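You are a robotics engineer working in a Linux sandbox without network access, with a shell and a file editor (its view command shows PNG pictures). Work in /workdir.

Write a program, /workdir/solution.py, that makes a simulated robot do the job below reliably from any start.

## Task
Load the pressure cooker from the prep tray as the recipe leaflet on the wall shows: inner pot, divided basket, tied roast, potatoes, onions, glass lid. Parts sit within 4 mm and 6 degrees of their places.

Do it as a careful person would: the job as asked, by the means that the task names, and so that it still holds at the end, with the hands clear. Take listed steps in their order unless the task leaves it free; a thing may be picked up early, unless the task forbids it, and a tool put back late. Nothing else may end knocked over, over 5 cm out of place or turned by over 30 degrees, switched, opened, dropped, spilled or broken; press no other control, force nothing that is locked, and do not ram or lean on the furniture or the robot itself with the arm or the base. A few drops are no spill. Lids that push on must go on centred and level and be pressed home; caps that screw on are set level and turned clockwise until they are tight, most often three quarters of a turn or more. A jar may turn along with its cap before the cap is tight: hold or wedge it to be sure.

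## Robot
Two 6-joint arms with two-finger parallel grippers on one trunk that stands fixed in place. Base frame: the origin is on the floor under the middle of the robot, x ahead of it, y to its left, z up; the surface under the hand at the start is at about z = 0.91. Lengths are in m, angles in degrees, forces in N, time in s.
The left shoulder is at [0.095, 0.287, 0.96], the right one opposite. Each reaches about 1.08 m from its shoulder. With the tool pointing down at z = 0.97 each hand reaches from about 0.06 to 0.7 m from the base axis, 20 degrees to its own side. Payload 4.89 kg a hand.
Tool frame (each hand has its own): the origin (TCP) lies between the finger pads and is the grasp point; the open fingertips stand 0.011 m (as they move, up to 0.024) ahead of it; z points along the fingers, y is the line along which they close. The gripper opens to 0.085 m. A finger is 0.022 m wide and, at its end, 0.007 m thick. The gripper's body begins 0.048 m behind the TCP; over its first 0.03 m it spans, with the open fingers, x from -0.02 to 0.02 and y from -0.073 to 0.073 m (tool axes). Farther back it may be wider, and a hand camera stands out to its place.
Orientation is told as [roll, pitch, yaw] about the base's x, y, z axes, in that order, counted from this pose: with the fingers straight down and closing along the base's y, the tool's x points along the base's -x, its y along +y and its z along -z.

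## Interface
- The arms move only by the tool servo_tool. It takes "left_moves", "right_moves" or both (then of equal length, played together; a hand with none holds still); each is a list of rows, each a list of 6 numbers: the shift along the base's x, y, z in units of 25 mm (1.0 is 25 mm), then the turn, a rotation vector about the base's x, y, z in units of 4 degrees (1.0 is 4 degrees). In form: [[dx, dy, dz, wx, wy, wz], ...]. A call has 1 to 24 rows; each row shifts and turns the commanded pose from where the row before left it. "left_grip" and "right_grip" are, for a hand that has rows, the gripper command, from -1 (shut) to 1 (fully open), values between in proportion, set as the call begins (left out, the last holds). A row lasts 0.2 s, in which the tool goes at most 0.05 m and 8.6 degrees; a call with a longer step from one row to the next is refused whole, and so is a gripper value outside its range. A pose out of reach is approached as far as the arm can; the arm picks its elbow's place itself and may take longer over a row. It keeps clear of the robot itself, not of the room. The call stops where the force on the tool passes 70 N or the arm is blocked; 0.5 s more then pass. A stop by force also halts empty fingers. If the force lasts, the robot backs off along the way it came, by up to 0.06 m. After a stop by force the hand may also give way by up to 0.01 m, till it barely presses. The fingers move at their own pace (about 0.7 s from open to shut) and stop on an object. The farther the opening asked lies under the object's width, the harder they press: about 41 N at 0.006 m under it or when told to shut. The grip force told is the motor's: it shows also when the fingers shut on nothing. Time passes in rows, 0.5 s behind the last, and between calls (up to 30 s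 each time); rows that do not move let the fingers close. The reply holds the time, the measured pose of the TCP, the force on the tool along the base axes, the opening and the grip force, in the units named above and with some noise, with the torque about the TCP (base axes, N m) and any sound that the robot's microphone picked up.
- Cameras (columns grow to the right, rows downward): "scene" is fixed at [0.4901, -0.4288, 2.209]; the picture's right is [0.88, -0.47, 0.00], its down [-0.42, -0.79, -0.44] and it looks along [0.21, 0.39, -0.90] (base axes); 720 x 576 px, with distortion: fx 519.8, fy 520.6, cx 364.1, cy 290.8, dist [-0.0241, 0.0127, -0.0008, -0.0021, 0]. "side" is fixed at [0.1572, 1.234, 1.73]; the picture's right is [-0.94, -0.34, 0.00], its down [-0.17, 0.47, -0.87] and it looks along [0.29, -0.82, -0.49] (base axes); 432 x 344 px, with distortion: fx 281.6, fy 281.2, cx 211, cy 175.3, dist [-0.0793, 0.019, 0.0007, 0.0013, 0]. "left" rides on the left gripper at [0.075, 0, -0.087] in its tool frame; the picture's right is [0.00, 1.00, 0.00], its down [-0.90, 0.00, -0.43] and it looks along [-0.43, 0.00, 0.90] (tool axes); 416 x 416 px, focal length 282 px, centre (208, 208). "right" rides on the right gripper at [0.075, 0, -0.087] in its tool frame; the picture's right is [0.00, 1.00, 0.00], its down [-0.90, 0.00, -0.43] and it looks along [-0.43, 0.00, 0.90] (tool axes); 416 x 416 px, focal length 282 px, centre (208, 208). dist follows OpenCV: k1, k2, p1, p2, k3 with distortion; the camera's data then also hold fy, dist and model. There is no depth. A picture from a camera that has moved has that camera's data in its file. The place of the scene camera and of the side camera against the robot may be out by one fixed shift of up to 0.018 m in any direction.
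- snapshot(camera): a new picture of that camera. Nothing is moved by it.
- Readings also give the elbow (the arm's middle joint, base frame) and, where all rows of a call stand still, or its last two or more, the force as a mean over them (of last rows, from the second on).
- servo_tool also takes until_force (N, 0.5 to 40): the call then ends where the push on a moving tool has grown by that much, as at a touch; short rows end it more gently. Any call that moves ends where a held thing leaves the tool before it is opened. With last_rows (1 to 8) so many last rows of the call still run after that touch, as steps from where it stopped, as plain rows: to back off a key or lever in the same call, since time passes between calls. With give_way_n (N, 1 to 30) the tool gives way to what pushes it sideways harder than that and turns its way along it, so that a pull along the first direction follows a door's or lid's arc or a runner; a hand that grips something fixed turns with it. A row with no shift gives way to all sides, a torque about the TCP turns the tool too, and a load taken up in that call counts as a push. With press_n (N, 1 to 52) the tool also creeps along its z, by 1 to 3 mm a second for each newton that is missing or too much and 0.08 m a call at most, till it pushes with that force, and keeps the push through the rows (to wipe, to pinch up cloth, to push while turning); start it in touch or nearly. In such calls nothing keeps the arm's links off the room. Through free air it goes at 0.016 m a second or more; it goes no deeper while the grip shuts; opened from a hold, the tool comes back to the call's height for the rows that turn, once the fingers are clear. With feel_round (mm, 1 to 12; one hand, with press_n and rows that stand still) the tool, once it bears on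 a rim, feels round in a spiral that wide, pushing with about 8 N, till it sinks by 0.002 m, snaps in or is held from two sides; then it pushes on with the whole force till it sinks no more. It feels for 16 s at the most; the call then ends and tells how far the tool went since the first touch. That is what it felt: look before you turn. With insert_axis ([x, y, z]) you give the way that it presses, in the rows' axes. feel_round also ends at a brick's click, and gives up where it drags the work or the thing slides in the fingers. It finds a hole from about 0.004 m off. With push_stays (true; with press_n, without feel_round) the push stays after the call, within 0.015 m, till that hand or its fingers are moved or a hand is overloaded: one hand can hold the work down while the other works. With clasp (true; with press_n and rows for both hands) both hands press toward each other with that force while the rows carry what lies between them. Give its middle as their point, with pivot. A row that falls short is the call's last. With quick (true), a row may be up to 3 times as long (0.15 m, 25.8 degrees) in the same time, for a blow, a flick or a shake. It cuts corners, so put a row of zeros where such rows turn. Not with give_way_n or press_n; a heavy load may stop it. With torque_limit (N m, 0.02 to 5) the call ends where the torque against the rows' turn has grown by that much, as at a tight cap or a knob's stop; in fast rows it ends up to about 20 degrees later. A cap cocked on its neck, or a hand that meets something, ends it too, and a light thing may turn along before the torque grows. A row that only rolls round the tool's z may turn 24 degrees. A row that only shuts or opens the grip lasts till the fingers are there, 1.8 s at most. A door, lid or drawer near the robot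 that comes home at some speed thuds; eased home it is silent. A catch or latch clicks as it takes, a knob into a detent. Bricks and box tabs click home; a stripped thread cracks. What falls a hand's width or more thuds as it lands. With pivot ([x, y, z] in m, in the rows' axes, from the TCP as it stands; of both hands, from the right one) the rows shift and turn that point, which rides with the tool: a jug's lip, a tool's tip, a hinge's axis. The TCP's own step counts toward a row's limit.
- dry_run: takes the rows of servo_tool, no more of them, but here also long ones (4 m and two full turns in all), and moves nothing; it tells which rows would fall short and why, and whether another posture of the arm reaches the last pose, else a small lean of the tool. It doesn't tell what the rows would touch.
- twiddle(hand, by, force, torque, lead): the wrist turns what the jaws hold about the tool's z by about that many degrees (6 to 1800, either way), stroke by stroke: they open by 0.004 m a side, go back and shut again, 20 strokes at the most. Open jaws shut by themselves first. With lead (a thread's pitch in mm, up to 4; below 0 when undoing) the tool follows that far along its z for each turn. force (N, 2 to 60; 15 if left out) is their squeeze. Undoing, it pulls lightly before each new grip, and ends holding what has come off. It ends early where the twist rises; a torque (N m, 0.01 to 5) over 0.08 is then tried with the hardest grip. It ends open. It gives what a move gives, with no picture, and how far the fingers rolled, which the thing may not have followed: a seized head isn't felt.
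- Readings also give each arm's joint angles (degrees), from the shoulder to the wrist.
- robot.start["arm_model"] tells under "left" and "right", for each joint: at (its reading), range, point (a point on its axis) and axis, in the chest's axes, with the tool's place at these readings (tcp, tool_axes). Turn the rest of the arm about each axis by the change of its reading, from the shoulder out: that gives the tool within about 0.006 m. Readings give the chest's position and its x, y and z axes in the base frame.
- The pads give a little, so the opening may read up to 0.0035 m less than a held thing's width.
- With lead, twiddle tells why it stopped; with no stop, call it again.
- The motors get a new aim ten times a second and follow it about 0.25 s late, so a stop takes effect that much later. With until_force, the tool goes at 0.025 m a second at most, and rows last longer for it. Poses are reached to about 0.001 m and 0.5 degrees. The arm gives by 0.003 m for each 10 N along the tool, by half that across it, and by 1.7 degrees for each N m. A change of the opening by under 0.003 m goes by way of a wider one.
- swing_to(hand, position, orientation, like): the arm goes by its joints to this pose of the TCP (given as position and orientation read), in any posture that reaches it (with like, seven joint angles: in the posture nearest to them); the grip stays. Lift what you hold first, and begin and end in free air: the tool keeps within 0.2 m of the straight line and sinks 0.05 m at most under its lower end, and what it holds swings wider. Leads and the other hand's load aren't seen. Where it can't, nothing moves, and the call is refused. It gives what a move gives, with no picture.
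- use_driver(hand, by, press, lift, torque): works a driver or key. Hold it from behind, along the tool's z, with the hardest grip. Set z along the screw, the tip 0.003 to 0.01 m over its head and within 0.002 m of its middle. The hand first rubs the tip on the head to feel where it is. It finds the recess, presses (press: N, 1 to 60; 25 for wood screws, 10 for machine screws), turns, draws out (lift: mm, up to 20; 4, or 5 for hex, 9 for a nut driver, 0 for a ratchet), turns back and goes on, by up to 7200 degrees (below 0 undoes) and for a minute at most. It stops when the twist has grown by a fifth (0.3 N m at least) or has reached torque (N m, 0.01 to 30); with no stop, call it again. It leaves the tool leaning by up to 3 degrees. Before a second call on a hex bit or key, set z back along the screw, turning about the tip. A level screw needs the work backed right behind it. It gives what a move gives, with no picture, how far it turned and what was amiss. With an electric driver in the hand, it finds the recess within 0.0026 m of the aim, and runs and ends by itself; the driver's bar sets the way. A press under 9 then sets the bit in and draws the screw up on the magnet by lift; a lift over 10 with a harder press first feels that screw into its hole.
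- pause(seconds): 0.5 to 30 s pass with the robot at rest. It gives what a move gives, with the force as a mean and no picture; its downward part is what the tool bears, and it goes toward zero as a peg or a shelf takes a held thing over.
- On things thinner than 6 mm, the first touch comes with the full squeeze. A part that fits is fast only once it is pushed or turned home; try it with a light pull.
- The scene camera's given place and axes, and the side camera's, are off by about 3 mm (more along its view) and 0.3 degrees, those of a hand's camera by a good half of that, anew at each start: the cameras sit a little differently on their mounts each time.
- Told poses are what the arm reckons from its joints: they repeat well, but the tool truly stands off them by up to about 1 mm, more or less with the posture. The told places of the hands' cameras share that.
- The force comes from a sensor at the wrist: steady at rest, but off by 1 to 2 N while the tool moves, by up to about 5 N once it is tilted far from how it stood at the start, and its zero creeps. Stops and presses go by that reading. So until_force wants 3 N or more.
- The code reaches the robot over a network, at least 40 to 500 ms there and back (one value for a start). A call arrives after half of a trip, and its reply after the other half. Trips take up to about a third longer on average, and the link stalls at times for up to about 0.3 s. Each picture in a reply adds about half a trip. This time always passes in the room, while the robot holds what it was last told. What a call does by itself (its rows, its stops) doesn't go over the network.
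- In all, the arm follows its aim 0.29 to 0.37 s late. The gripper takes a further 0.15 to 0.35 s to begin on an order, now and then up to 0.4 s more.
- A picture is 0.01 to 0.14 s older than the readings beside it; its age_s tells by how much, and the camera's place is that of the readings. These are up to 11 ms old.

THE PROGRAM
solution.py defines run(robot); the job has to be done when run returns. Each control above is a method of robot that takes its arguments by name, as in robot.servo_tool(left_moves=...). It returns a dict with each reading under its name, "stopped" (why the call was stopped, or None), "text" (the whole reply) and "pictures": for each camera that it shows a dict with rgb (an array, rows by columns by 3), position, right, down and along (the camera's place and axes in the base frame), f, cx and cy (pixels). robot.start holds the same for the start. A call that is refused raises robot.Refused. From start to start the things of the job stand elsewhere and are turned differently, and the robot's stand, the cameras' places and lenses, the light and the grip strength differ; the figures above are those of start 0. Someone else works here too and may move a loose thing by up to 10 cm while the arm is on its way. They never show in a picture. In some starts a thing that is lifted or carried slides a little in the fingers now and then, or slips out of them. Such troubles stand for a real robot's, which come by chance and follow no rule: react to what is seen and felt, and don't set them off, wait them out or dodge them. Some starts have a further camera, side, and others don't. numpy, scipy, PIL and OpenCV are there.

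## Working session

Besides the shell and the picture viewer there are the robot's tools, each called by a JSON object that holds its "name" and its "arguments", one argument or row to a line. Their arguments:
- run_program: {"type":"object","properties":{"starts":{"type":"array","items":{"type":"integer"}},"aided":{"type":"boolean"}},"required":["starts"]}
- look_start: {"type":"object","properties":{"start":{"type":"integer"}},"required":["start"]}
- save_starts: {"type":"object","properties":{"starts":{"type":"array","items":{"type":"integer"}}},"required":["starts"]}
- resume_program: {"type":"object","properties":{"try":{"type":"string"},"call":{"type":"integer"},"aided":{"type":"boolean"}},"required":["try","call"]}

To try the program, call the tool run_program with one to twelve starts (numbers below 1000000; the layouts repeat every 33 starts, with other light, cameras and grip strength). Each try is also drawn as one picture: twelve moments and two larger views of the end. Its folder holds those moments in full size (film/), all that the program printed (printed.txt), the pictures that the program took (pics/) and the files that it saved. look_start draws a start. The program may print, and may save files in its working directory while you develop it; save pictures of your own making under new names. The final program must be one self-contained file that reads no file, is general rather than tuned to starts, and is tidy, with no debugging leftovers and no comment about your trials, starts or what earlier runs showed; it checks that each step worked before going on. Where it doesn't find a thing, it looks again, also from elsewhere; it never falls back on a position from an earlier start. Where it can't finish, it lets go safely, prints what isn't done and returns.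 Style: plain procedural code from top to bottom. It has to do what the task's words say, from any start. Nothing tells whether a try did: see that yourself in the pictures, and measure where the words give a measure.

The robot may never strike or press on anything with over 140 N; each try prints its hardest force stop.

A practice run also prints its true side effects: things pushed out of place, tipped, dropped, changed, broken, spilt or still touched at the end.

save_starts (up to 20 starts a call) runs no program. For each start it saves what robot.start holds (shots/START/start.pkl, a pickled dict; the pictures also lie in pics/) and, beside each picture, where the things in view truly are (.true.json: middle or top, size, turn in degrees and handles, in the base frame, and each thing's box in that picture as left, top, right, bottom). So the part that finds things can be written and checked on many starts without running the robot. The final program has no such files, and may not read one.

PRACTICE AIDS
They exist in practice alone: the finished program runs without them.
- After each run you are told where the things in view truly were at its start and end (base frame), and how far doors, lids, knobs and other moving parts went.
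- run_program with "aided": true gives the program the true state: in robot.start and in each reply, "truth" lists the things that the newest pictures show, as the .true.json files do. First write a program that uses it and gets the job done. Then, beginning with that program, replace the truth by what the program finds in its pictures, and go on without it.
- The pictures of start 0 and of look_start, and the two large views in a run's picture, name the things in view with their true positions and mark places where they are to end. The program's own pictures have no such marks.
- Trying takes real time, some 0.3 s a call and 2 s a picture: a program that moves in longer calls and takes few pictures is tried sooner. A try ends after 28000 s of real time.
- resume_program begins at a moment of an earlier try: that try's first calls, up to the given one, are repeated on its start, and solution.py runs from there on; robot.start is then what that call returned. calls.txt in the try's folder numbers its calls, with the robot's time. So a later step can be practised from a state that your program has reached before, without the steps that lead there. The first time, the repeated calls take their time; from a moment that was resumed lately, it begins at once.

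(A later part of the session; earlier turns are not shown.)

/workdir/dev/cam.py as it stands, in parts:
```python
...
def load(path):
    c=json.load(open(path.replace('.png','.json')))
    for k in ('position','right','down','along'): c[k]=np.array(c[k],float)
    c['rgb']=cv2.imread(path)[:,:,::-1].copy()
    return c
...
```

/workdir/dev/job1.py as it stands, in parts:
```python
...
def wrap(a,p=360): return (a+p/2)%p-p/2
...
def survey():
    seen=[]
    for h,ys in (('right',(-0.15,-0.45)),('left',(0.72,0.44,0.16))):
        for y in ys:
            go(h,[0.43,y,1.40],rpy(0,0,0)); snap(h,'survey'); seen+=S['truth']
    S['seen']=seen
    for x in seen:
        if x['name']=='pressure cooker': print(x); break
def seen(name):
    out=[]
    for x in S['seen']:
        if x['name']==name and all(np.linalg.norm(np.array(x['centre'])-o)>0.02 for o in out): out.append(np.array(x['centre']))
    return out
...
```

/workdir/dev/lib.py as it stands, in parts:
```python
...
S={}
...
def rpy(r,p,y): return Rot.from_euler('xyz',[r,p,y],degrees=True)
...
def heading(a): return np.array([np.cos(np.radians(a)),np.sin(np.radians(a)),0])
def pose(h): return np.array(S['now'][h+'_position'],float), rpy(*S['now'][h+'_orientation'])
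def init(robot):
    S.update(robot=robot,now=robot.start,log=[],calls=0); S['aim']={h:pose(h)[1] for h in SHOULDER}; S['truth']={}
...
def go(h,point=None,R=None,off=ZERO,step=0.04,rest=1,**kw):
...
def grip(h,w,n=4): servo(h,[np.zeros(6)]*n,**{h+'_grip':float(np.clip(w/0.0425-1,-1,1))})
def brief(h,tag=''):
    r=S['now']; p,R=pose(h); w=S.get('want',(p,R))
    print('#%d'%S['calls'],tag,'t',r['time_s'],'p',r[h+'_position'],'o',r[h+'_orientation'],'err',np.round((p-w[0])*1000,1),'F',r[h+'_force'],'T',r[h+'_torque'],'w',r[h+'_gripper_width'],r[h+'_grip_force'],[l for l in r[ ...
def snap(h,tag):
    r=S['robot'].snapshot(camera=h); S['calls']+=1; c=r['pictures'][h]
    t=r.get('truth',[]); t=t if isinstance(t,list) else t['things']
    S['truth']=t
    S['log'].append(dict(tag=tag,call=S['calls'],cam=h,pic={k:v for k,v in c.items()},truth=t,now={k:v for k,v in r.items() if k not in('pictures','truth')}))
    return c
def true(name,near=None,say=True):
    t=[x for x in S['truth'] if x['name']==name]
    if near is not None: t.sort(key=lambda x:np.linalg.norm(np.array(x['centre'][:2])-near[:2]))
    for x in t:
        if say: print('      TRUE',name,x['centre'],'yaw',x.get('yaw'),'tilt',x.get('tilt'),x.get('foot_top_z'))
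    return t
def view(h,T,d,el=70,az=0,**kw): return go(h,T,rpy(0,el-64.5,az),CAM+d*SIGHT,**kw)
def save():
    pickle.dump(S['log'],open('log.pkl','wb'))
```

{"name": "run_program", "arguments": {
  "starts": [0],
  "aided": true
}}

```text
start 0: the program crashed; ended at 574 s after 239 calls; force stops 0; side effects: roast joint broken; picture: runs/009_start0/film.png
truly, at the start (base frame, m): inner pot middle [0.426, 0.654, 0.992], turned -82.0 degrees; roasting basket middle [0.394, 0.347, 0.979], turned 97.0 degrees; basket divider middle [0.404, 0.161, 0.955], turned -90.0 degrees; basket divider middle [0.404, 0.116, 0.955], turned -90.0 degrees; tied roast middle [0.403, 0.043, 0.942], turned 2.0 degrees; red potato middle [0.358, -0.041, 0.935], turned -90.0 degrees; white onion middle [0.448, -0.042, 0.936], turned -90.0 degrees; red potato middle [0.358, -0.109, 0.935], turned -40.0 degrees; white onion middle [0.434, -0.257, 0.932], turned -104.0 degrees; glass lid middle [0.704, 0.606, 0.935], turned -90.0 degrees; minus key middle [0.56, 0.359, 1.068], slid to -0.0 (shut 0.0, open 0.002); plus key middle [0.557, 0.272, 1.068], slid to -0.0 (shut 0.0, open 0.002); rice key middle [0.56, 0.351, 1.022], slid to -0.0 (shut 0.0, open 0.002); meat key middle [0.558, 0.316, 1.022], slid to -0.0 (shut 0.0, open 0.002); steam key middle [0.557, 0.28, 1.022], slid to -0.0 (shut 0.0, open 0.002); sear key middle [0.56, 0.351, 0.993], slid to -0.0 (shut 0.0, open 0.002)
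truly, at the end (base frame, m): inner pot middle [0.716, 0.311, 1.078], turned -81.0 degrees; roasting basket middle [0.713, 0.313, 1.065], turned 87.0 degrees; basket divider middle [0.714, 0.348, 1.055], turned -93.0 degrees; basket divider middle [0.711, 0.278, 1.055], turned -93.0 degrees; tied roast middle [0.71, 0.313, 1.042], turned -5.0 degrees; red potato middle [0.735, 0.248, 1.035], turned -116.0 degrees; white onion middle [0.744, 0.375, 1.036], turned 23.0 degrees; red potato middle [0.682, 0.251, 1.035], turned -106.0 degrees; white onion middle [0.434, -0.257, 0.932], turned -104.0 degrees; glass lid middle [0.704, 0.606, 0.935], turned -90.0 degrees; rice paddle middle [0.568, -0.112, 0.915], turned -87.0 degrees; beef roast middle [0.679, -0.344, 0.94]; side plate middle [0.68, -0.35, 0.92], turned -90.0 degrees
truly, parts that move: minus key slides from 0 (shut) to 2 (open) mm: -0 at the start, -0 to -0 on the way, -0 at the end; plus key slides from 0 (shut) to 2 (open) mm: -0 at the start, -0 to -0 on the way, -0 at the end; rice key slides from 0 (shut) to 2 (open) mm: -0 at the start, -0 to -0 on the way, -0 at the end; meat key slides from 0 (shut) to 2 (open) mm: -0 at the start, -0 to -0 on the way, -0 at the end; steam key slides from 0 (shut) to 2 (open) mm: -0 at the start, -0 to -0 on the way, -0 at the end; sear key slides from 0 (shut) to 2 (open) mm: -0 at the start, -0 to -0 on the way, -0 at the end; box near outer flap turns from 0 (shut) to 150 (open) degrees: 6.4 at the start, 6.4 to 6.4 on the way, 6.4 at the end; box front inner flap turns from 0 (shut) to 150 (open) degrees: -0 at the start, -0 to -0 on the way, -0 at the end
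nion [0.448, -0.041, 1.213] yaw -90.0 tilt 1 [1.19, 1.236]
      TRUE white onion [0.434, -0.257, 0.932] yaw -104.0 tilt 0 [0.91, 0.955]
off [-0.0003  0.0005 -0.0159]
#220 over t 532.2 p [0.7413, 0.373, 1.2161] o [-0.1, -7.1, 66.6] err [0.2 0.1 0.3] F [1.8, -0.3, -1.2] T [0.04, 0.27, 0.05] w 0.0441 40.6 []
   STOP stopped in row 24 (left hand): the force on the tool changed by as much as was asked; the commanded pose now lies on the row's line, as far along as the tool got
#222 in t 541.1 p [0.7421, 0.3731, 1.0717] o [-0.2, -7.4, 67.1] err [1.  0.2 6.9] F [1.3, 0.2, -0.1] T [0.0, 0.19, 0.01] w 0.0441 40.3 []
      TRUE white onion [0.743, 0.375, 1.056] yaw 22.0 tilt 7 [1.03, 1.083]
      TRUE white onion [0.434, -0.257, 0.932] yaw -104.0 tilt 0 [0.91, 0.955]
      want [0.7413 0.3746 1.065 ]
#224 open t 544.1 p [0.7418, 0.3719, 1.072] o [-0.1, -7.0, 67.1] err [ 0.7 -1.   7.2] F [1.1, 0.4, -0.1] T [-0.08, 0.17, 0.02] w 0.0525 0.0 []
      TRUE white onion [0.744, 0.375, 1.036] yaw 23.0 tilt 0 [1.014, 1.059]
      TRUE white onion [0.434, -0.257, 0.932] yaw -104.0 tilt 0 [0.91, 0.955]
      TRUE roasting basket [0.713, 0.313, 1.065] yaw 87.0 tilt 0 [1.0, 1.13]
      TRUE white onion [0.434, -0.257, 0.932] yaw -104.0 tilt 0 [0.91, 0.955]
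      TRUE white onion [0.744, 0.375, 1.036] yaw 23.0 tilt 0 [1.014, 1.059]
Traceback (most recent call last):
  File "solution.py", line 188, in run
    for p,al in zip(seen(name),(0.025,-0.025)): veg(name,p,al,side)
                                                ~~~^^^^^^^^^^^^^^^^
  File "solution.py", line 163, in veg
    go(L,T,until_force=8,step=0.005); brief(L,'veg at'); grip(L,0,6); brief(L,'shut'); snap(L,'veg shut')
    ~~^^^^^^^^^^^^^^^^^^^^^^^^^^^^^^
  File "solution.py", line 43, in go
    st=servo(h,rows[i:i+24],**kw)
  File "solution.py", line 28, in servo
    S['now']=S['robot'].servo_tool(**{h+'_moves':[list(map(float,r)) for r in rows]},**kw); S['calls']+=1
             ~~~~~~~~~~~~~~~~~~~~~^^^^^^^^^^^^^^^^^^^^^^^^^^^^^^^^^^^^^^^^^^^^^^^^^^^^^^^^
Refused: row 1 steps farther than a row can; nothing moved
```

```bash
cd /workdir; ls runs/009_start0; cut -c1-230 runs/009_start0/printed.txt | sed 's/the commanded pose now.*//; s/the force on the tool changed by as much as was asked/touch/' | head -150
```

```text
calls.txt
film
film.png
log.pkl
pics
printed.txt
solution.py
#12 cooker t 25.8 p [0.6684, 0.31, 1.3379] o [0.0, 2.6, -0.2] err [0.  0.  0.1] F [1.2, 0.2, -0.6] T [-0.05, 0.17, 0.02] w 0.0851 0.1 []
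      TRUE pressure cooker [0.715, 0.31, 1.031] yaw -92.0 tilt 0 [0.91, 1.153]
      TRUE inner pot [0.426, 0.654, 0.992] yaw -82.0 tilt 0 [0.91, 1.075]
      TRUE inner pot [0.426, 0.654, 0.992] yaw -82.0 tilt 0 [0.91, 1.075]
#18 pot at t 44.9 p [0.3129, 0.6535, 1.0666] o [-20.0, -0.1, 90.3] err [-0.2 -0.5  0.3] F [0.2, 0.4, -0.5] T [-0.07, -0.02, 0.0] w 0.0403 0.0 []
#19 shut t 47.8 p [0.3133, 0.6534, 1.0667] o [-20.0, -0.2, 90.2] err [ 0.2 -0.6  0.4] F [3.1, 0.5, 2.9] T [-0.12, 0.15, -0.08] w 0.0123 40.6 []
      TRUE inner pot [0.423, 0.657, 0.993] yaw -81.0 tilt 0 [0.91, 1.075]
#21 up t 51.6 p [0.3124, 0.6548, 1.1154] o [-20.0, 0.0, 89.7] err [-0.9  1.4 -1.3] F [1.0, 0.9, -7.5] T [-0.1, 0.9, -0.01] w 0.0123 40.7 []
      TRUE inner pot [0.422, 0.657, 1.041] yaw -81.0 tilt 0 [0.957, 1.124]
      TRUE inner pot [0.423, 0.312, 1.27] yaw -81.0 tilt 0 [1.187, 1.354]
off [ 0.0018 -0.0784 -0.1083]
#27 over t 70.4 p [0.6044, 0.3079, 1.3221] o [-20.2, -0.3, 90.3] err [ 0.1 -0.3  0.2] F [0.3, 0.5, -8.3] T [-0.11, 0.84, -0.01] w 0.0123 41.3 []
      TRUE inner pot [0.715, 0.311, 1.248] yaw -81.0 tilt 0 [1.164, 1.331]
#31  t 78.9 p [0.447, 0.1985, 1.4306] o [-33.3, -28.3, 59.8] err [-0.7  0.4 -0.3] F [-0.9, -0.7, -0.3] T [0.13, -0.18, 0.13] w 0.0851 0.1 []
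   STOP stopped in row 7 (left hand): touch; 
#34 in t 93.9 p [0.6046, 0.3093, 1.176] o [-20.0, 0.1, 89.8] err [ 0.3  1.1 26.1] F [1.1, 0.1, -5.1] T [-0.06, 0.93, 0.02] w 0.0123 40.7 []
      TRUE inner pot [0.715, 0.311, 1.101] yaw -81.0 tilt 1 [1.017, 1.185]
#37 open t 98.4 p [0.6043, 0.3088, 1.179] o [-20.0, 0.1, 90.3] err [-0.3 -0.5  0. ] F [-1.6, 1.6, -1.5] T [-0.19, 0.09, -0.08] w 0.014 1.4 []
      TRUE inner pot [0.72, 0.311, 1.08] yaw -81.0 tilt 1 [0.995, 1.166]
#39 open t 101.3 p [0.6048, 0.3087, 1.1797] o [-19.9, 0.2, 90.0] err [ 0.2 -0.6  0.7] F [1.0, 0.3, 2.3] T [-0.14, 0.05, 0.01] w 0.0199 0.0 []
      TRUE inner pot [0.72, 0.311, 1.08] yaw -81.0 tilt 1 [0.995, 1.165]
#41 open t 104.1 p [0.6047, 0.3087, 1.1795] o [-19.9, 0.2, 90.0] err [ 0.1 -0.6  0.5] F [0.6, -0.3, 2.4] T [0.01, 0.03, 0.05] w 0.0283 0.1 []
      TRUE inner pot [0.719, 0.311, 1.079] yaw -81.0 tilt 1 [0.995, 1.163]
#43 open t 107.0 p [0.6046, 0.3088, 1.1793] o [-19.9, 0.1, 90.0] err [ 0.  -0.5  0.3] F [1.2, 0.2, 2.1] T [0.0, 0.09, 0.03] w 0.0409 0.0 []
      TRUE inner pot [0.718, 0.311, 1.078] yaw -81.0 tilt 0 [0.996, 1.161]
      TRUE inner pot [0.718, 0.311, 1.078] yaw -81.0 tilt 0 [0.996, 1.161]
      TRUE pressure cooker [0.715, 0.31, 1.031] yaw -92.0 tilt 0 [0.91, 1.153]
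      TRUE roasting basket [0.394, 0.347, 0.979] yaw 97.0 tilt 0 [0.914, 1.044]
      TRUE roasting basket [0.394, 0.347, 0.979] yaw 97.0 tilt 0 [0.914, 1.044]
#54 basket at t 134.2 p [0.3037, 0.336, 1.0539] o [0.3, 0.0, -82.9] err [ 0.   0.1 -0.1] F [1.4, -1.0, 0.2] T [0.13, 0.21, 0.0] w 0.0347 0.1 []
#55 shut t 137.2 p [0.3037, 0.336, 1.054] o [0.2, 0.0, -82.9] err [0.  0.1 0. ] F [1.2, -0.4, -0.2] T [0.08, 0.22, 0.06] w 0.008 40.8 []
      TRUE roasting basket [0.393, 0.346, 0.979] yaw 97.0 tilt 0 [0.914, 1.044]
#57 up t 140.9 p [0.3034, 0.3355, 1.1036] o [-0.4, 0.2, -83.3] err [-0.3 -0.5 -0.4] F [1.4, -0.6, -3.0] T [0.05, 0.45, 0.0] w 0.008 40.5 []
      TRUE roasting basket [0.392, 0.345, 1.027] yaw 97.0 tilt 1 [0.961, 1.094]
      TRUE roasting basket [0.393, 0.332, 1.245] yaw 88.0 tilt 1 [1.178, 1.311]
off [ 0.0009  0.0896 -0.1405]
#62 over t 153.9 p [0.6256, 0.3145, 1.3285] o [-0.1, -0.3, -92.1] err [0.1 0.4 0. ] F [0.7, -1.0, -3.0] T [0.15, 0.35, 0.01] w 0.008 40.5 []
      TRUE roasting basket [0.715, 0.31, 1.253] yaw 88.0 tilt 1 [1.186, 1.32]
#65 in t 163.0 p [0.6257, 0.3139, 1.1897] o [-0.3, 0.1, -92.1] err [ 0.2 -0.2 -0.8] F [0.8, -0.6, -2.7] T [0.07, 0.36, 0.01] w 0.008 40.2 []
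      TRUE roasting basket [0.714, 0.31, 1.113] yaw 88.0 tilt 1 [1.046, 1.18]
   STOP stopped in row 6 (left hand): touch; 
#67 in t 166.1 p [0.6247, 0.3133, 1.1795] o [0.4, 0.1, -92.0] err [-0.8 -0.8 44. ] F [0.8, -0.6, -1.4] T [0.09, 0.41, 0.03] w 0.008 41.1 []
      TRUE roasting basket [0.714, 0.309, 1.104] yaw 88.0 tilt 0 [1.038, 1.17]
      TRUE inner pot [0.718, 0.311, 1.078] yaw -81.0 tilt 0 [0.996, 1.161]
#70 open t 170.7 p [0.6252, 0.3133, 1.1824] o [-0.2, -0.3, -92.0] err [ 0.5  0.  -0.1] F [0.9, -0.2, 0.0] T [0.02, 0.15, 0.0] w 0.0136 0.1 []
      TRUE roasting basket [0.714, 0.31, 1.065] yaw 88.0 tilt 0 [1.0, 1.13]
      TRUE roasting basket [0.714, 0.31, 1.065] yaw 88.0 tilt 0 [1.0, 1.13]
      TRUE inner pot [0.716, 0.311, 1.078] yaw -81.0 tilt 0 [0.996, 1.161]
      TRUE basket divider [0.404, 0.161, 0.955] yaw -90.0 tilt 0 [0.914, 0.996]
      TRUE basket divider [0.404, 0.116, 0.955] yaw -90.0 tilt 0 [0.914, 0.996]
      TRUE basket divider [0.404, 0.161, 0.955] yaw -90.0 tilt 0 [0.914, 0.996]
      TRUE basket divider [0.404, 0.116, 0.955] yaw -90.0 tilt 0 [0.914, 0.996]
#84 div at t 201.6 p [0.4046, 0.1612, 0.9996] o [-0.1, -3.1, 0.0] err [ 0.6  0.2 -0.4] F [2.2, -0.1, 0.2] T [0.0, 0.3, 0.02] w 0.0304 0.1 []
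#85 shut t 204.5 p [0.4046, 0.1612, 0.9994] o [0.1, -2.6, 0.0] err [ 0.6  0.2 -0.6] F [1.0, -0.2, -0.1] T [0.0, 0.18, 0.02] w 0.008 40.3 []
#87 up t 207.8 p [0.4042, 0.1615, 1.0395] o [-0.1, -3.1, 0.0] err [-0.4  0.3  0.1] F [1.8, -0.2, -0.6] T [0.04, 0.24, 0.0] w 0.008 40.6 []
      TRUE basket divider [0.404, 0.162, 1.235] yaw -90.0 tilt 0 [1.193, 1.276]
      TRUE basket divider [0.404, 0.116, 0.955] yaw -90.0 tilt 0 [0.914, 0.996]
off [-0.0045  0.0007 -0.0847]
#91 over t 218.4 p [0.7158, 0.3438, 1.2805] o [0.4, -3.1, -2.2] err [ 0.5 -0.4  0.7] F [1.4, -0.8, -0.6] T [0.09, 0.19, 0.03] w 0.008 40.9 []
      TRUE basket divider [0.714, 0.345, 1.121] yaw -92.0 tilt 1 [1.079, 1.163]
      TRUE basket divider [0.404, 0.116, 0.955] yaw -90.0 tilt 0 [0.914, 0.996]
   STOP stopped in row 24 (left hand): touch; 
#94 in t 229.2 p [0.7156, 0.3445, 1.0994] o [-0.1, -2.6, -2.2] err [ 0.3  0.3 14.6] F [0.8, 0.1, 0.6] T [-0.03, 0.13, 0.02] w 0.008 40.8 []
      TRUE basket divider [0.715, 0.345, 1.055] yaw -92.0 tilt 0 [1.014, 1.096]
      TRUE basket divider [0.404, 0.116, 0.955] yaw -90.0 tilt 0 [0.914, 0.996]
      TRUE basket divider [0.715, 0.345, 1.055] yaw -92.0 tilt 0 [1.014, 1.096]
      TRUE basket divider [0.404, 0.116, 0.955] yaw -90.0 tilt 0 [0.914, 0.996]
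      TRUE roasting basket [0.714, 0.31, 1.065] yaw 88.0 tilt 0 [1.0, 1.13]
      TRUE basket divider [0.404, 0.116, 0.955] yaw -90.0 tilt 0 [0.914, 0.996]
      TRUE basket divider [0.715, 0.345, 1.055] yaw -92.0 tilt 0 [1.014, 1.096]
      TRUE basket divider [0.404, 0.116, 0.955] yaw -90.0 tilt 0 [0.914, 0.996]
      TRUE basket divider [0.715, 0.345, 1.055] yaw -92.0 tilt 0 [1.014, 1.096]
#111 div at t 262.4 p [0.4042, 0.1163, 1.0004] o [0.2, -2.9, -0.2] err [0.2 0.3 0.4] F [1.6, -0.1, -0.3] T [0.0, 0.23, 0.03] w 0.0297 0.1 []
#112 shut t 265.1 p [0.4041, 0.1164, 1.0004] o [0.0, -3.4, -0.2] err [0.1 0.4 0.4] F [1.7, -0.2, 0.0] T [0.02, 0.24, 0.01] w 0.008 41.0 []
#114 up t 268.5 p [0.4041, 0.1159, 1.0404] o [-0.3, -2.7, 0.2] err [ 0.  -0.5  0. ] F [1.0, -0.6, -1.2] T [0.07, 0.13, 0.02] w 0.008 41.1 []
      TRUE basket divider [0.403, 0.116, 1.234] yaw -90.0 tilt 0 [1.193, 1.276]
      TRUE basket divider [0.715, 0.345, 1.055] yaw -92.0 tilt 0 [1.014, 1.096]
off [-0.0056  0.     -0.0865]
#118 over t 279.1 p [0.7133, 0.2755, 1.2811] o [-0.1, -3.1, -1.9] err [-0.5  0.5 -0.6] F [0.5, -0.5, -0.9] T [0.06, 0.06, 0.02] w 0.008 41.1 []
      TRUE basket divider [0.713, 0.276, 1.123] yaw -92.0 tilt 0 [1.081, 1.164]
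      TRUE basket divider [0.715, 0.345, 1.055] yaw -92.0 tilt 0 [1.014, 1.096]
   STOP stopped in row 24 (left hand): touch; 
#121 in t 289.8 p [0.7141, 0.2753, 1.1002] o [0.2, -3.4, -1.9] err [ 0.3  0.3 13.5] F [0.5, -0.1, 0.3] T [0.02, 0.07, 0.01] w 0.008 41.0 []
      TRUE basket divider [0.713, 0.276, 1.055] yaw -92.0 tilt 0 [1.014, 1.096]
      TRUE basket divider [0.715, 0.346, 1.055] yaw -91.0 tilt 0 [1.014, 1.096]
      TRUE basket divider [0.713, 0.276, 1.055] yaw -92.0 tilt 0 [1.014, 1.096]
      TRUE basket divider [0.715, 0.346, 1.055] yaw -91.0 tilt 0 [1.014, 1.096]
      TRUE roasting basket [0.714, 0.311, 1.065] yaw 88.0 tilt 0 [1.0, 1.13]
      TRUE tied roast [0.403, 0.043, 0.942] yaw 2.0 tilt 0 [0.914, 0.97]
      TRUE tied roast [0.403, 0.043, 0.942] yaw 2.0 tilt 0 [0.914, 0.97]
#137 roast at t 322.9 p [0.3639, 0.0426, 0.9544] o [-0.1, -14.8, 2.1] err [ 0.4  1.  -0.6] F [1.0, -0.4, -0.7] T [0.06, 0.11, 0.02] w 0.0847 0.0 []
#138 shut t 325.8 p [0.3634, 0.0422, 0.9556] o [-0.1, -14.8, 2.1] err [-0.1  0.6  0.6] F [0.4, 0.5, 2.8] T [-0.02, 0.14, 0.0] w 0.0508 34.6 []
      TRUE tied roast [0.404, 0.044, 0.942] yaw 2.0 tilt 0 [0.914, 0.97]
#140 up t 329.1 p [0.3636, 0.0424, 0.9944] o [0.1, -15.1, 2.0] err [ 0.2  0.2 -1.2] F [1.1, 0.4, -4.3] T [-0.06, 0.26, -0.02] w 0.0508 34.0 []
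      TRUE tied roast [0.404, 0.044, 0.981] yaw 2.0 tilt 0 [0.952, 1.009]
      TRUE tied roast [0.404, 0.044, 1.247] yaw 2.0 tilt 0 [1.218, 1.275]
off [ 0.0356  0.0005 -0.0232]
#144 over t 340.4 p [0.6738, 0.3114, 1.228] o [-0.1, -15.1, -1.8] err [ 0.2 -0.5 -0.2] F [0.6, -0.5, -4.1] T [0.06, 0.2, 0.05] w 0.0508 34.1 []
      TRUE tied roast [0.714, 0.311, 1.125] yaw -2.0 tilt 15 [1.08, 1.17]
   STOP stopped in row 24 (left hand): touch; 
#148 in t 351.6 p [0.6787, 0.3114, 1.0829] o [0.1, 0.0, -1.8] err [ 0.3 -0.3 29.7] F [1.3, -1.1, -2.0] T [0.15, 0.34, 0.03] w 0.0508 33.8 []
      TRUE tied roast [0.714, 0.311, 1.06] yaw -2.0 tilt 15 [1.015, 1.104]
#151 open t 356.1 p [0.6787, 0.3117, 1.0858] o [-0.2, -0.2, -2.3] err [ 0.   0.3 -0.1] F [1.0, -0.4, -0.6] T [0.05, 0.15, 0.01] w 0.0661 0.1 []
      TRUE tied roast [0.71, 0.313, 1.042] yaw -5.0 tilt 0 [1.014, 1.07]
      TRUE basket divider [0.714, 0.348, 1.055] yaw -93.0 tilt 0 [1.014, 1.096]
      TRUE basket divider [0.711, 0.278, 1.055] yaw -93.0 tilt 0 [1.014, 1.096]
      TRUE roasting basket [0.713, 0.313, 1.065] yaw 87.0 tilt 0 [1.0, 1.13]
      TRUE red potato [0.358, -0.041, 0.935] yaw -90.0 tilt 0 [0.914, 0.956]
      TRUE red potato [0.358, -0.109, 0.935] yaw -40.0 tilt 0 [0.914, 0.956]
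#165 veg at t 387.5 p [0.3587, -0.0412, 0.9513] o [-0.2, -0.1, -45.0] err [ 0.7 -0.2  0.3] F [1.3, -0.4, -0.3] T [0.04, 0.19, 0.02] w 0.0661 0.2 []
#166 shut t 390.4 p [0.3586, -0.0411, 0.9515] o [0.0, -0.1, -45.0] err [ 0.6 -0.1  0.5] F [1.5, -0.5, -0.1] T [0.05, 0.2, 0.01] w 0.0441 40.5 []
      TRUE red potato [0.358, -0.04, 1.213] yaw -90.0 tilt 1 [1.192, 1.235]
      TRUE red potato [0.358, -0.109, 0.935] yaw -40.0 tilt 0 [0.914, 0.956]
off [-0.0008  0.0008 -0.0162]
#171 over t 403.8 p [0.734, 0.2496, 1.2162] o [0.1, -6.9, -73.0] err [ 0.4 -0.1  0. ] F [1.3, -0.4, -1.1] T [0.04, 0.18, -0.01] w 0.0441 40.5 []
#174 in t 414.1 p [0.7333, 0.25, 1.0648] o [0.1, -7.1, -73.0] err [-0.3  0.3 -0.4] F [1.0, 0.5, -0.2] T [-0.01, 0.15, -0.03] w 0.0441 40.6 []
      TRUE red potato [0.734, 0.25, 1.049] yaw -118.0 tilt 7 [1.024, 1.074]
      TRUE red potato [0.358, -0.109, 0.935] yaw -40.0 tilt 0 [0.914, 0.956]
      want [0.7347 0.2488 1.065 ]
#176 open t 417.2 p [0.7333, 0.25, 1.0649] o [0.0, -7.1, -73.0] err [-0.3  0.3 -0.3] F [1.3, 0.5, -0.2] T [-0.04, 0.16, -0.01] w 0.0525 0.0 []
      TRUE red potato [0.733, 0.249, 1.035] yaw -117.0 tilt 0 [1.014, 1.056]
      TRUE red potato [0.358, -0.109, 0.935] yaw -40.0 tilt 0 [0.914, 0.956]
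      TRUE roasting basket [0.713, 0.313, 1.065] yaw 87.0 tilt 0 [1.0, 1.13]
      TRUE red potato [0.358, -0.109, 0.935] yaw -40.0 tilt 0 [0.914, 0.956]
      TRUE red potato [0.733, 0.249, 1.035] yaw -117.0 tilt 0 [1.014, 1.056]
#190 veg at t 452.0 p [0.3581, -0.109, 0.9506] o [0.3, 0.3, -45.2] err [ 0.1  0.  -0.4] F [1.3, -0.2, -0.6] T [0.04, 0.2, 0.02] w 0.0665 0.1 []
#191 shut t 454.9 p [0.3581, -0.109, 0.9509] o [0.3, 0.3, -45.2] err [ 0.1  0.  -0.1] F [1.2, 0.3, -0.4] T [-0.05, 0.18, 0.02] w 0.0451 41.0 []
      TRUE red potato [0.358, -0.108, 1.213] yaw -40.0 tilt 1 [1.192, 1.235]
      TRUE red potato [0.733, 0.249, 1.035] yaw -117.0 tilt 0 [1.014, 1.056]
off [ 0.0001  0.0007 -0.0166]
#196 over t 468.3 p [0.6856, 0.253, 1.2167] o [-0.2, -6.7, -112.9] err [ 0.7 -0.6  0.2] F [0.7, -0.2, -0.4] T [0.04, 0.09, 0.02] w 0.0451 40.8 []
   STOP stopped in row 24 (left hand): touch; 
#198 in t 477.3 p [0.6846, 0.2533, 1.0716] o [0.1, -7.3, -112.9] err [-0.3 -0.3  6.1] F [2.0, 0.9, 0.7] T [-0.11, 0.3, -0.01] w 0.0451 40.1 []
      TRUE red potato [0.684, 0.253, 1.056] yaw -108.0 tilt 8 [1.031, 1.08]
      TRUE red potato [0.733, 0.249, 1.035] yaw -117.0 tilt 0 [1.014, 1.056]
      want [0.6847 0.2514 1.065 ]
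#200 open t 480.4 p [0.6846, 0.2533, 1.0719] o [0.1, -7.0, -113.0] err [-0.3 -0.3  6.4] F [1.5, 1.1, 0.4] T [-0.16, 0.21, -0.02] w 0.0525 0.1 []
      TRUE red potato [0.682, 0.251, 1.035] yaw -106.0 tilt 0 [1.014, 1.056]
      TRUE red potato [0.735, 0.248, 1.035] yaw -116.0 tilt 0 [1.014, 1.056]
      TRUE roasting basket [0.713, 0.313, 1.065] yaw 87.0 tilt 0 [1.0, 1.13]
      TRUE white onion [0.448, -0.042, 0.936] yaw -90.0 tilt 0 [0.914, 0.959]
      TRUE white onion [0.434, -0.257, 0.932] yaw -104.0 tilt 0 [0.91, 0.955]
#214 veg at t 515.6 p [0.448, -0.042, 0.9523] o [0.0, 0.4, -45.2] err [0.  0.  0.3] F [0.7, 0.2, -0.3] T [-0.03, 0.11, 0.01] w 0.0665 0.1 []
#215 shut t 518.5 p [0.4481, -0.042, 0.9525] o [0.0, 0.4, -45.2] err [0.1 0.  0.5] F [0.3, -0.1, 1.8] T [0.02, 0.08, 0.02] w 0.0441 41.0 []
      TRUE white onion [0.448, -0.041, 1.213] yaw -90.0 tilt 1 [1.19, 1.236]
      TRUE white onion [0.434, -0.257, 0.932] yaw -104.0 tilt 0 [0.91, 0.955]
off [-0.0003  0.0005 -0.0159]
#220 over t 532.2 p [0.7413, 0.373, 1.2161] o [-0.1, -7.1, 66.6] err [0.2 0.1 0.3] F [1.8, -0.3, -1.2] T [0.04, 0.27, 0.05] w 0.0441 40.6 []
   STOP stopped in row 24 (left hand): touch; 
#222 in t 541.1 p [0.7421, 0.3731, 1.0717] o [-0.2, -7.4, 67.1] err [1.  0.2 6.9] F [1.3, 0.2, -0.1] T [0.0, 0.19, 0.01] w 0.0441 40.3 []
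```

View /workdir/runs/009_start0/film.png

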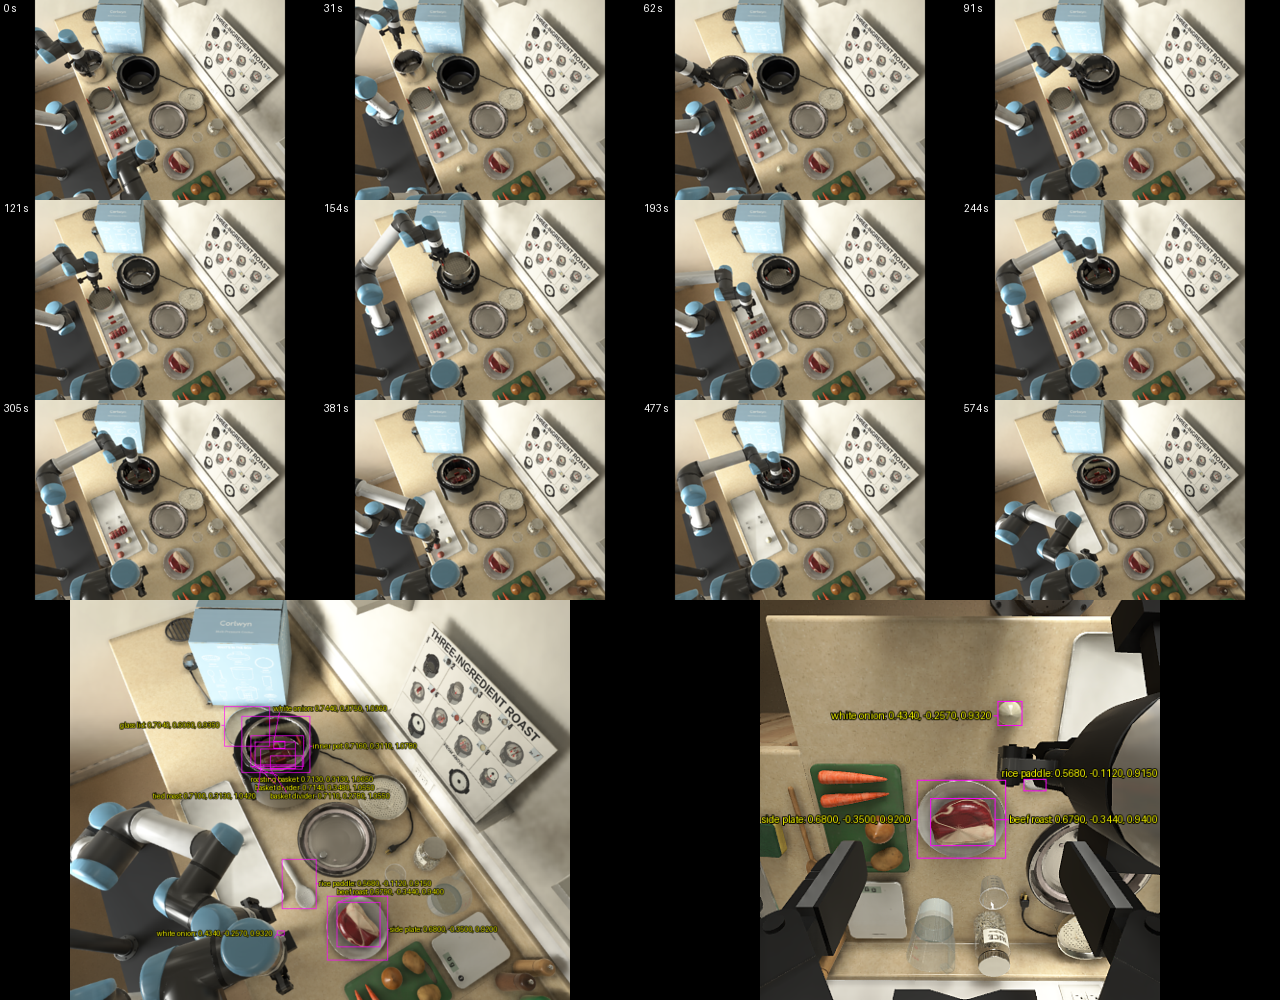

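```bash
cd /workdir; python3 - <<'E' > dev/tmp_map.py
import pickle
print('START=',{tuple(pickle.load(open(f'shots/{i}/start.pkl','rb'))['left_position']):i for i in range(33)})
E
cat > dev/e2.py <<'E'
def run(robot):
    init(robot)
    p0=np.array(robot.start['left_position']); i=START[min(START,key=lambda k:np.linalg.norm(p0-k))]
    F={1:8,2:11,3:15,5:20,6:26,7:50}[i]; print('start',i,'force',F)
    try:
        survey(); go('right',[0.3,-0.62,1.3])
        p=seen('tied roast')[0]; view(L,p,0.22,el=75); snap(L,'roast')
        for k in range(3):
            t=true('tied roast')[0]; p=np.array(t['centre']); a=wrap(t['yaw'],180)
            R=rpy(0,-15,a); T=p-0.036*heading(a)+R.apply([0,0,0.0185-0.005])
            go(L,T+R.apply([0,0,0.07]),R); snap(L,'roast pre'); u=true('tied roast')[0]
            if np.linalg.norm(np.array(u['centre'])-t['centre'])<0.003: break
        go(L,T,step=0.01); w=0.059
        while w>0.035:
            grip(L,w,2); f=S['now']['left_grip_force']; print('   asked',round(w,4),S['now']['left_gripper_width'],f)
            if f>F-1: break
            w-=np.clip((F-f)/5000,0.0005,0.003)
        go(L,pose(L)[0]+[0,0,0.04],step=0.01); brief(L,'up'); snap(L,'roast held'); true('tied roast')
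        go(L,pose(L)[0]+[0,0.0,0.10],step=0.03); go(L,pose(L)[0]+[0,0.0,-0.10],step=0.03); snap(L,'roast held'); true('tied roast')
        go(L,pose(L)[0]+[0,0,-0.035],step=0.01); grip(L,0.08,2); go(L,pose(L)[0]+[0,0,0.08])
    finally: save()
E
cat dev/lib.py dev/tmp_map.py dev/job1.py dev/e2.py > solution.py
```

```text
(no output)
```

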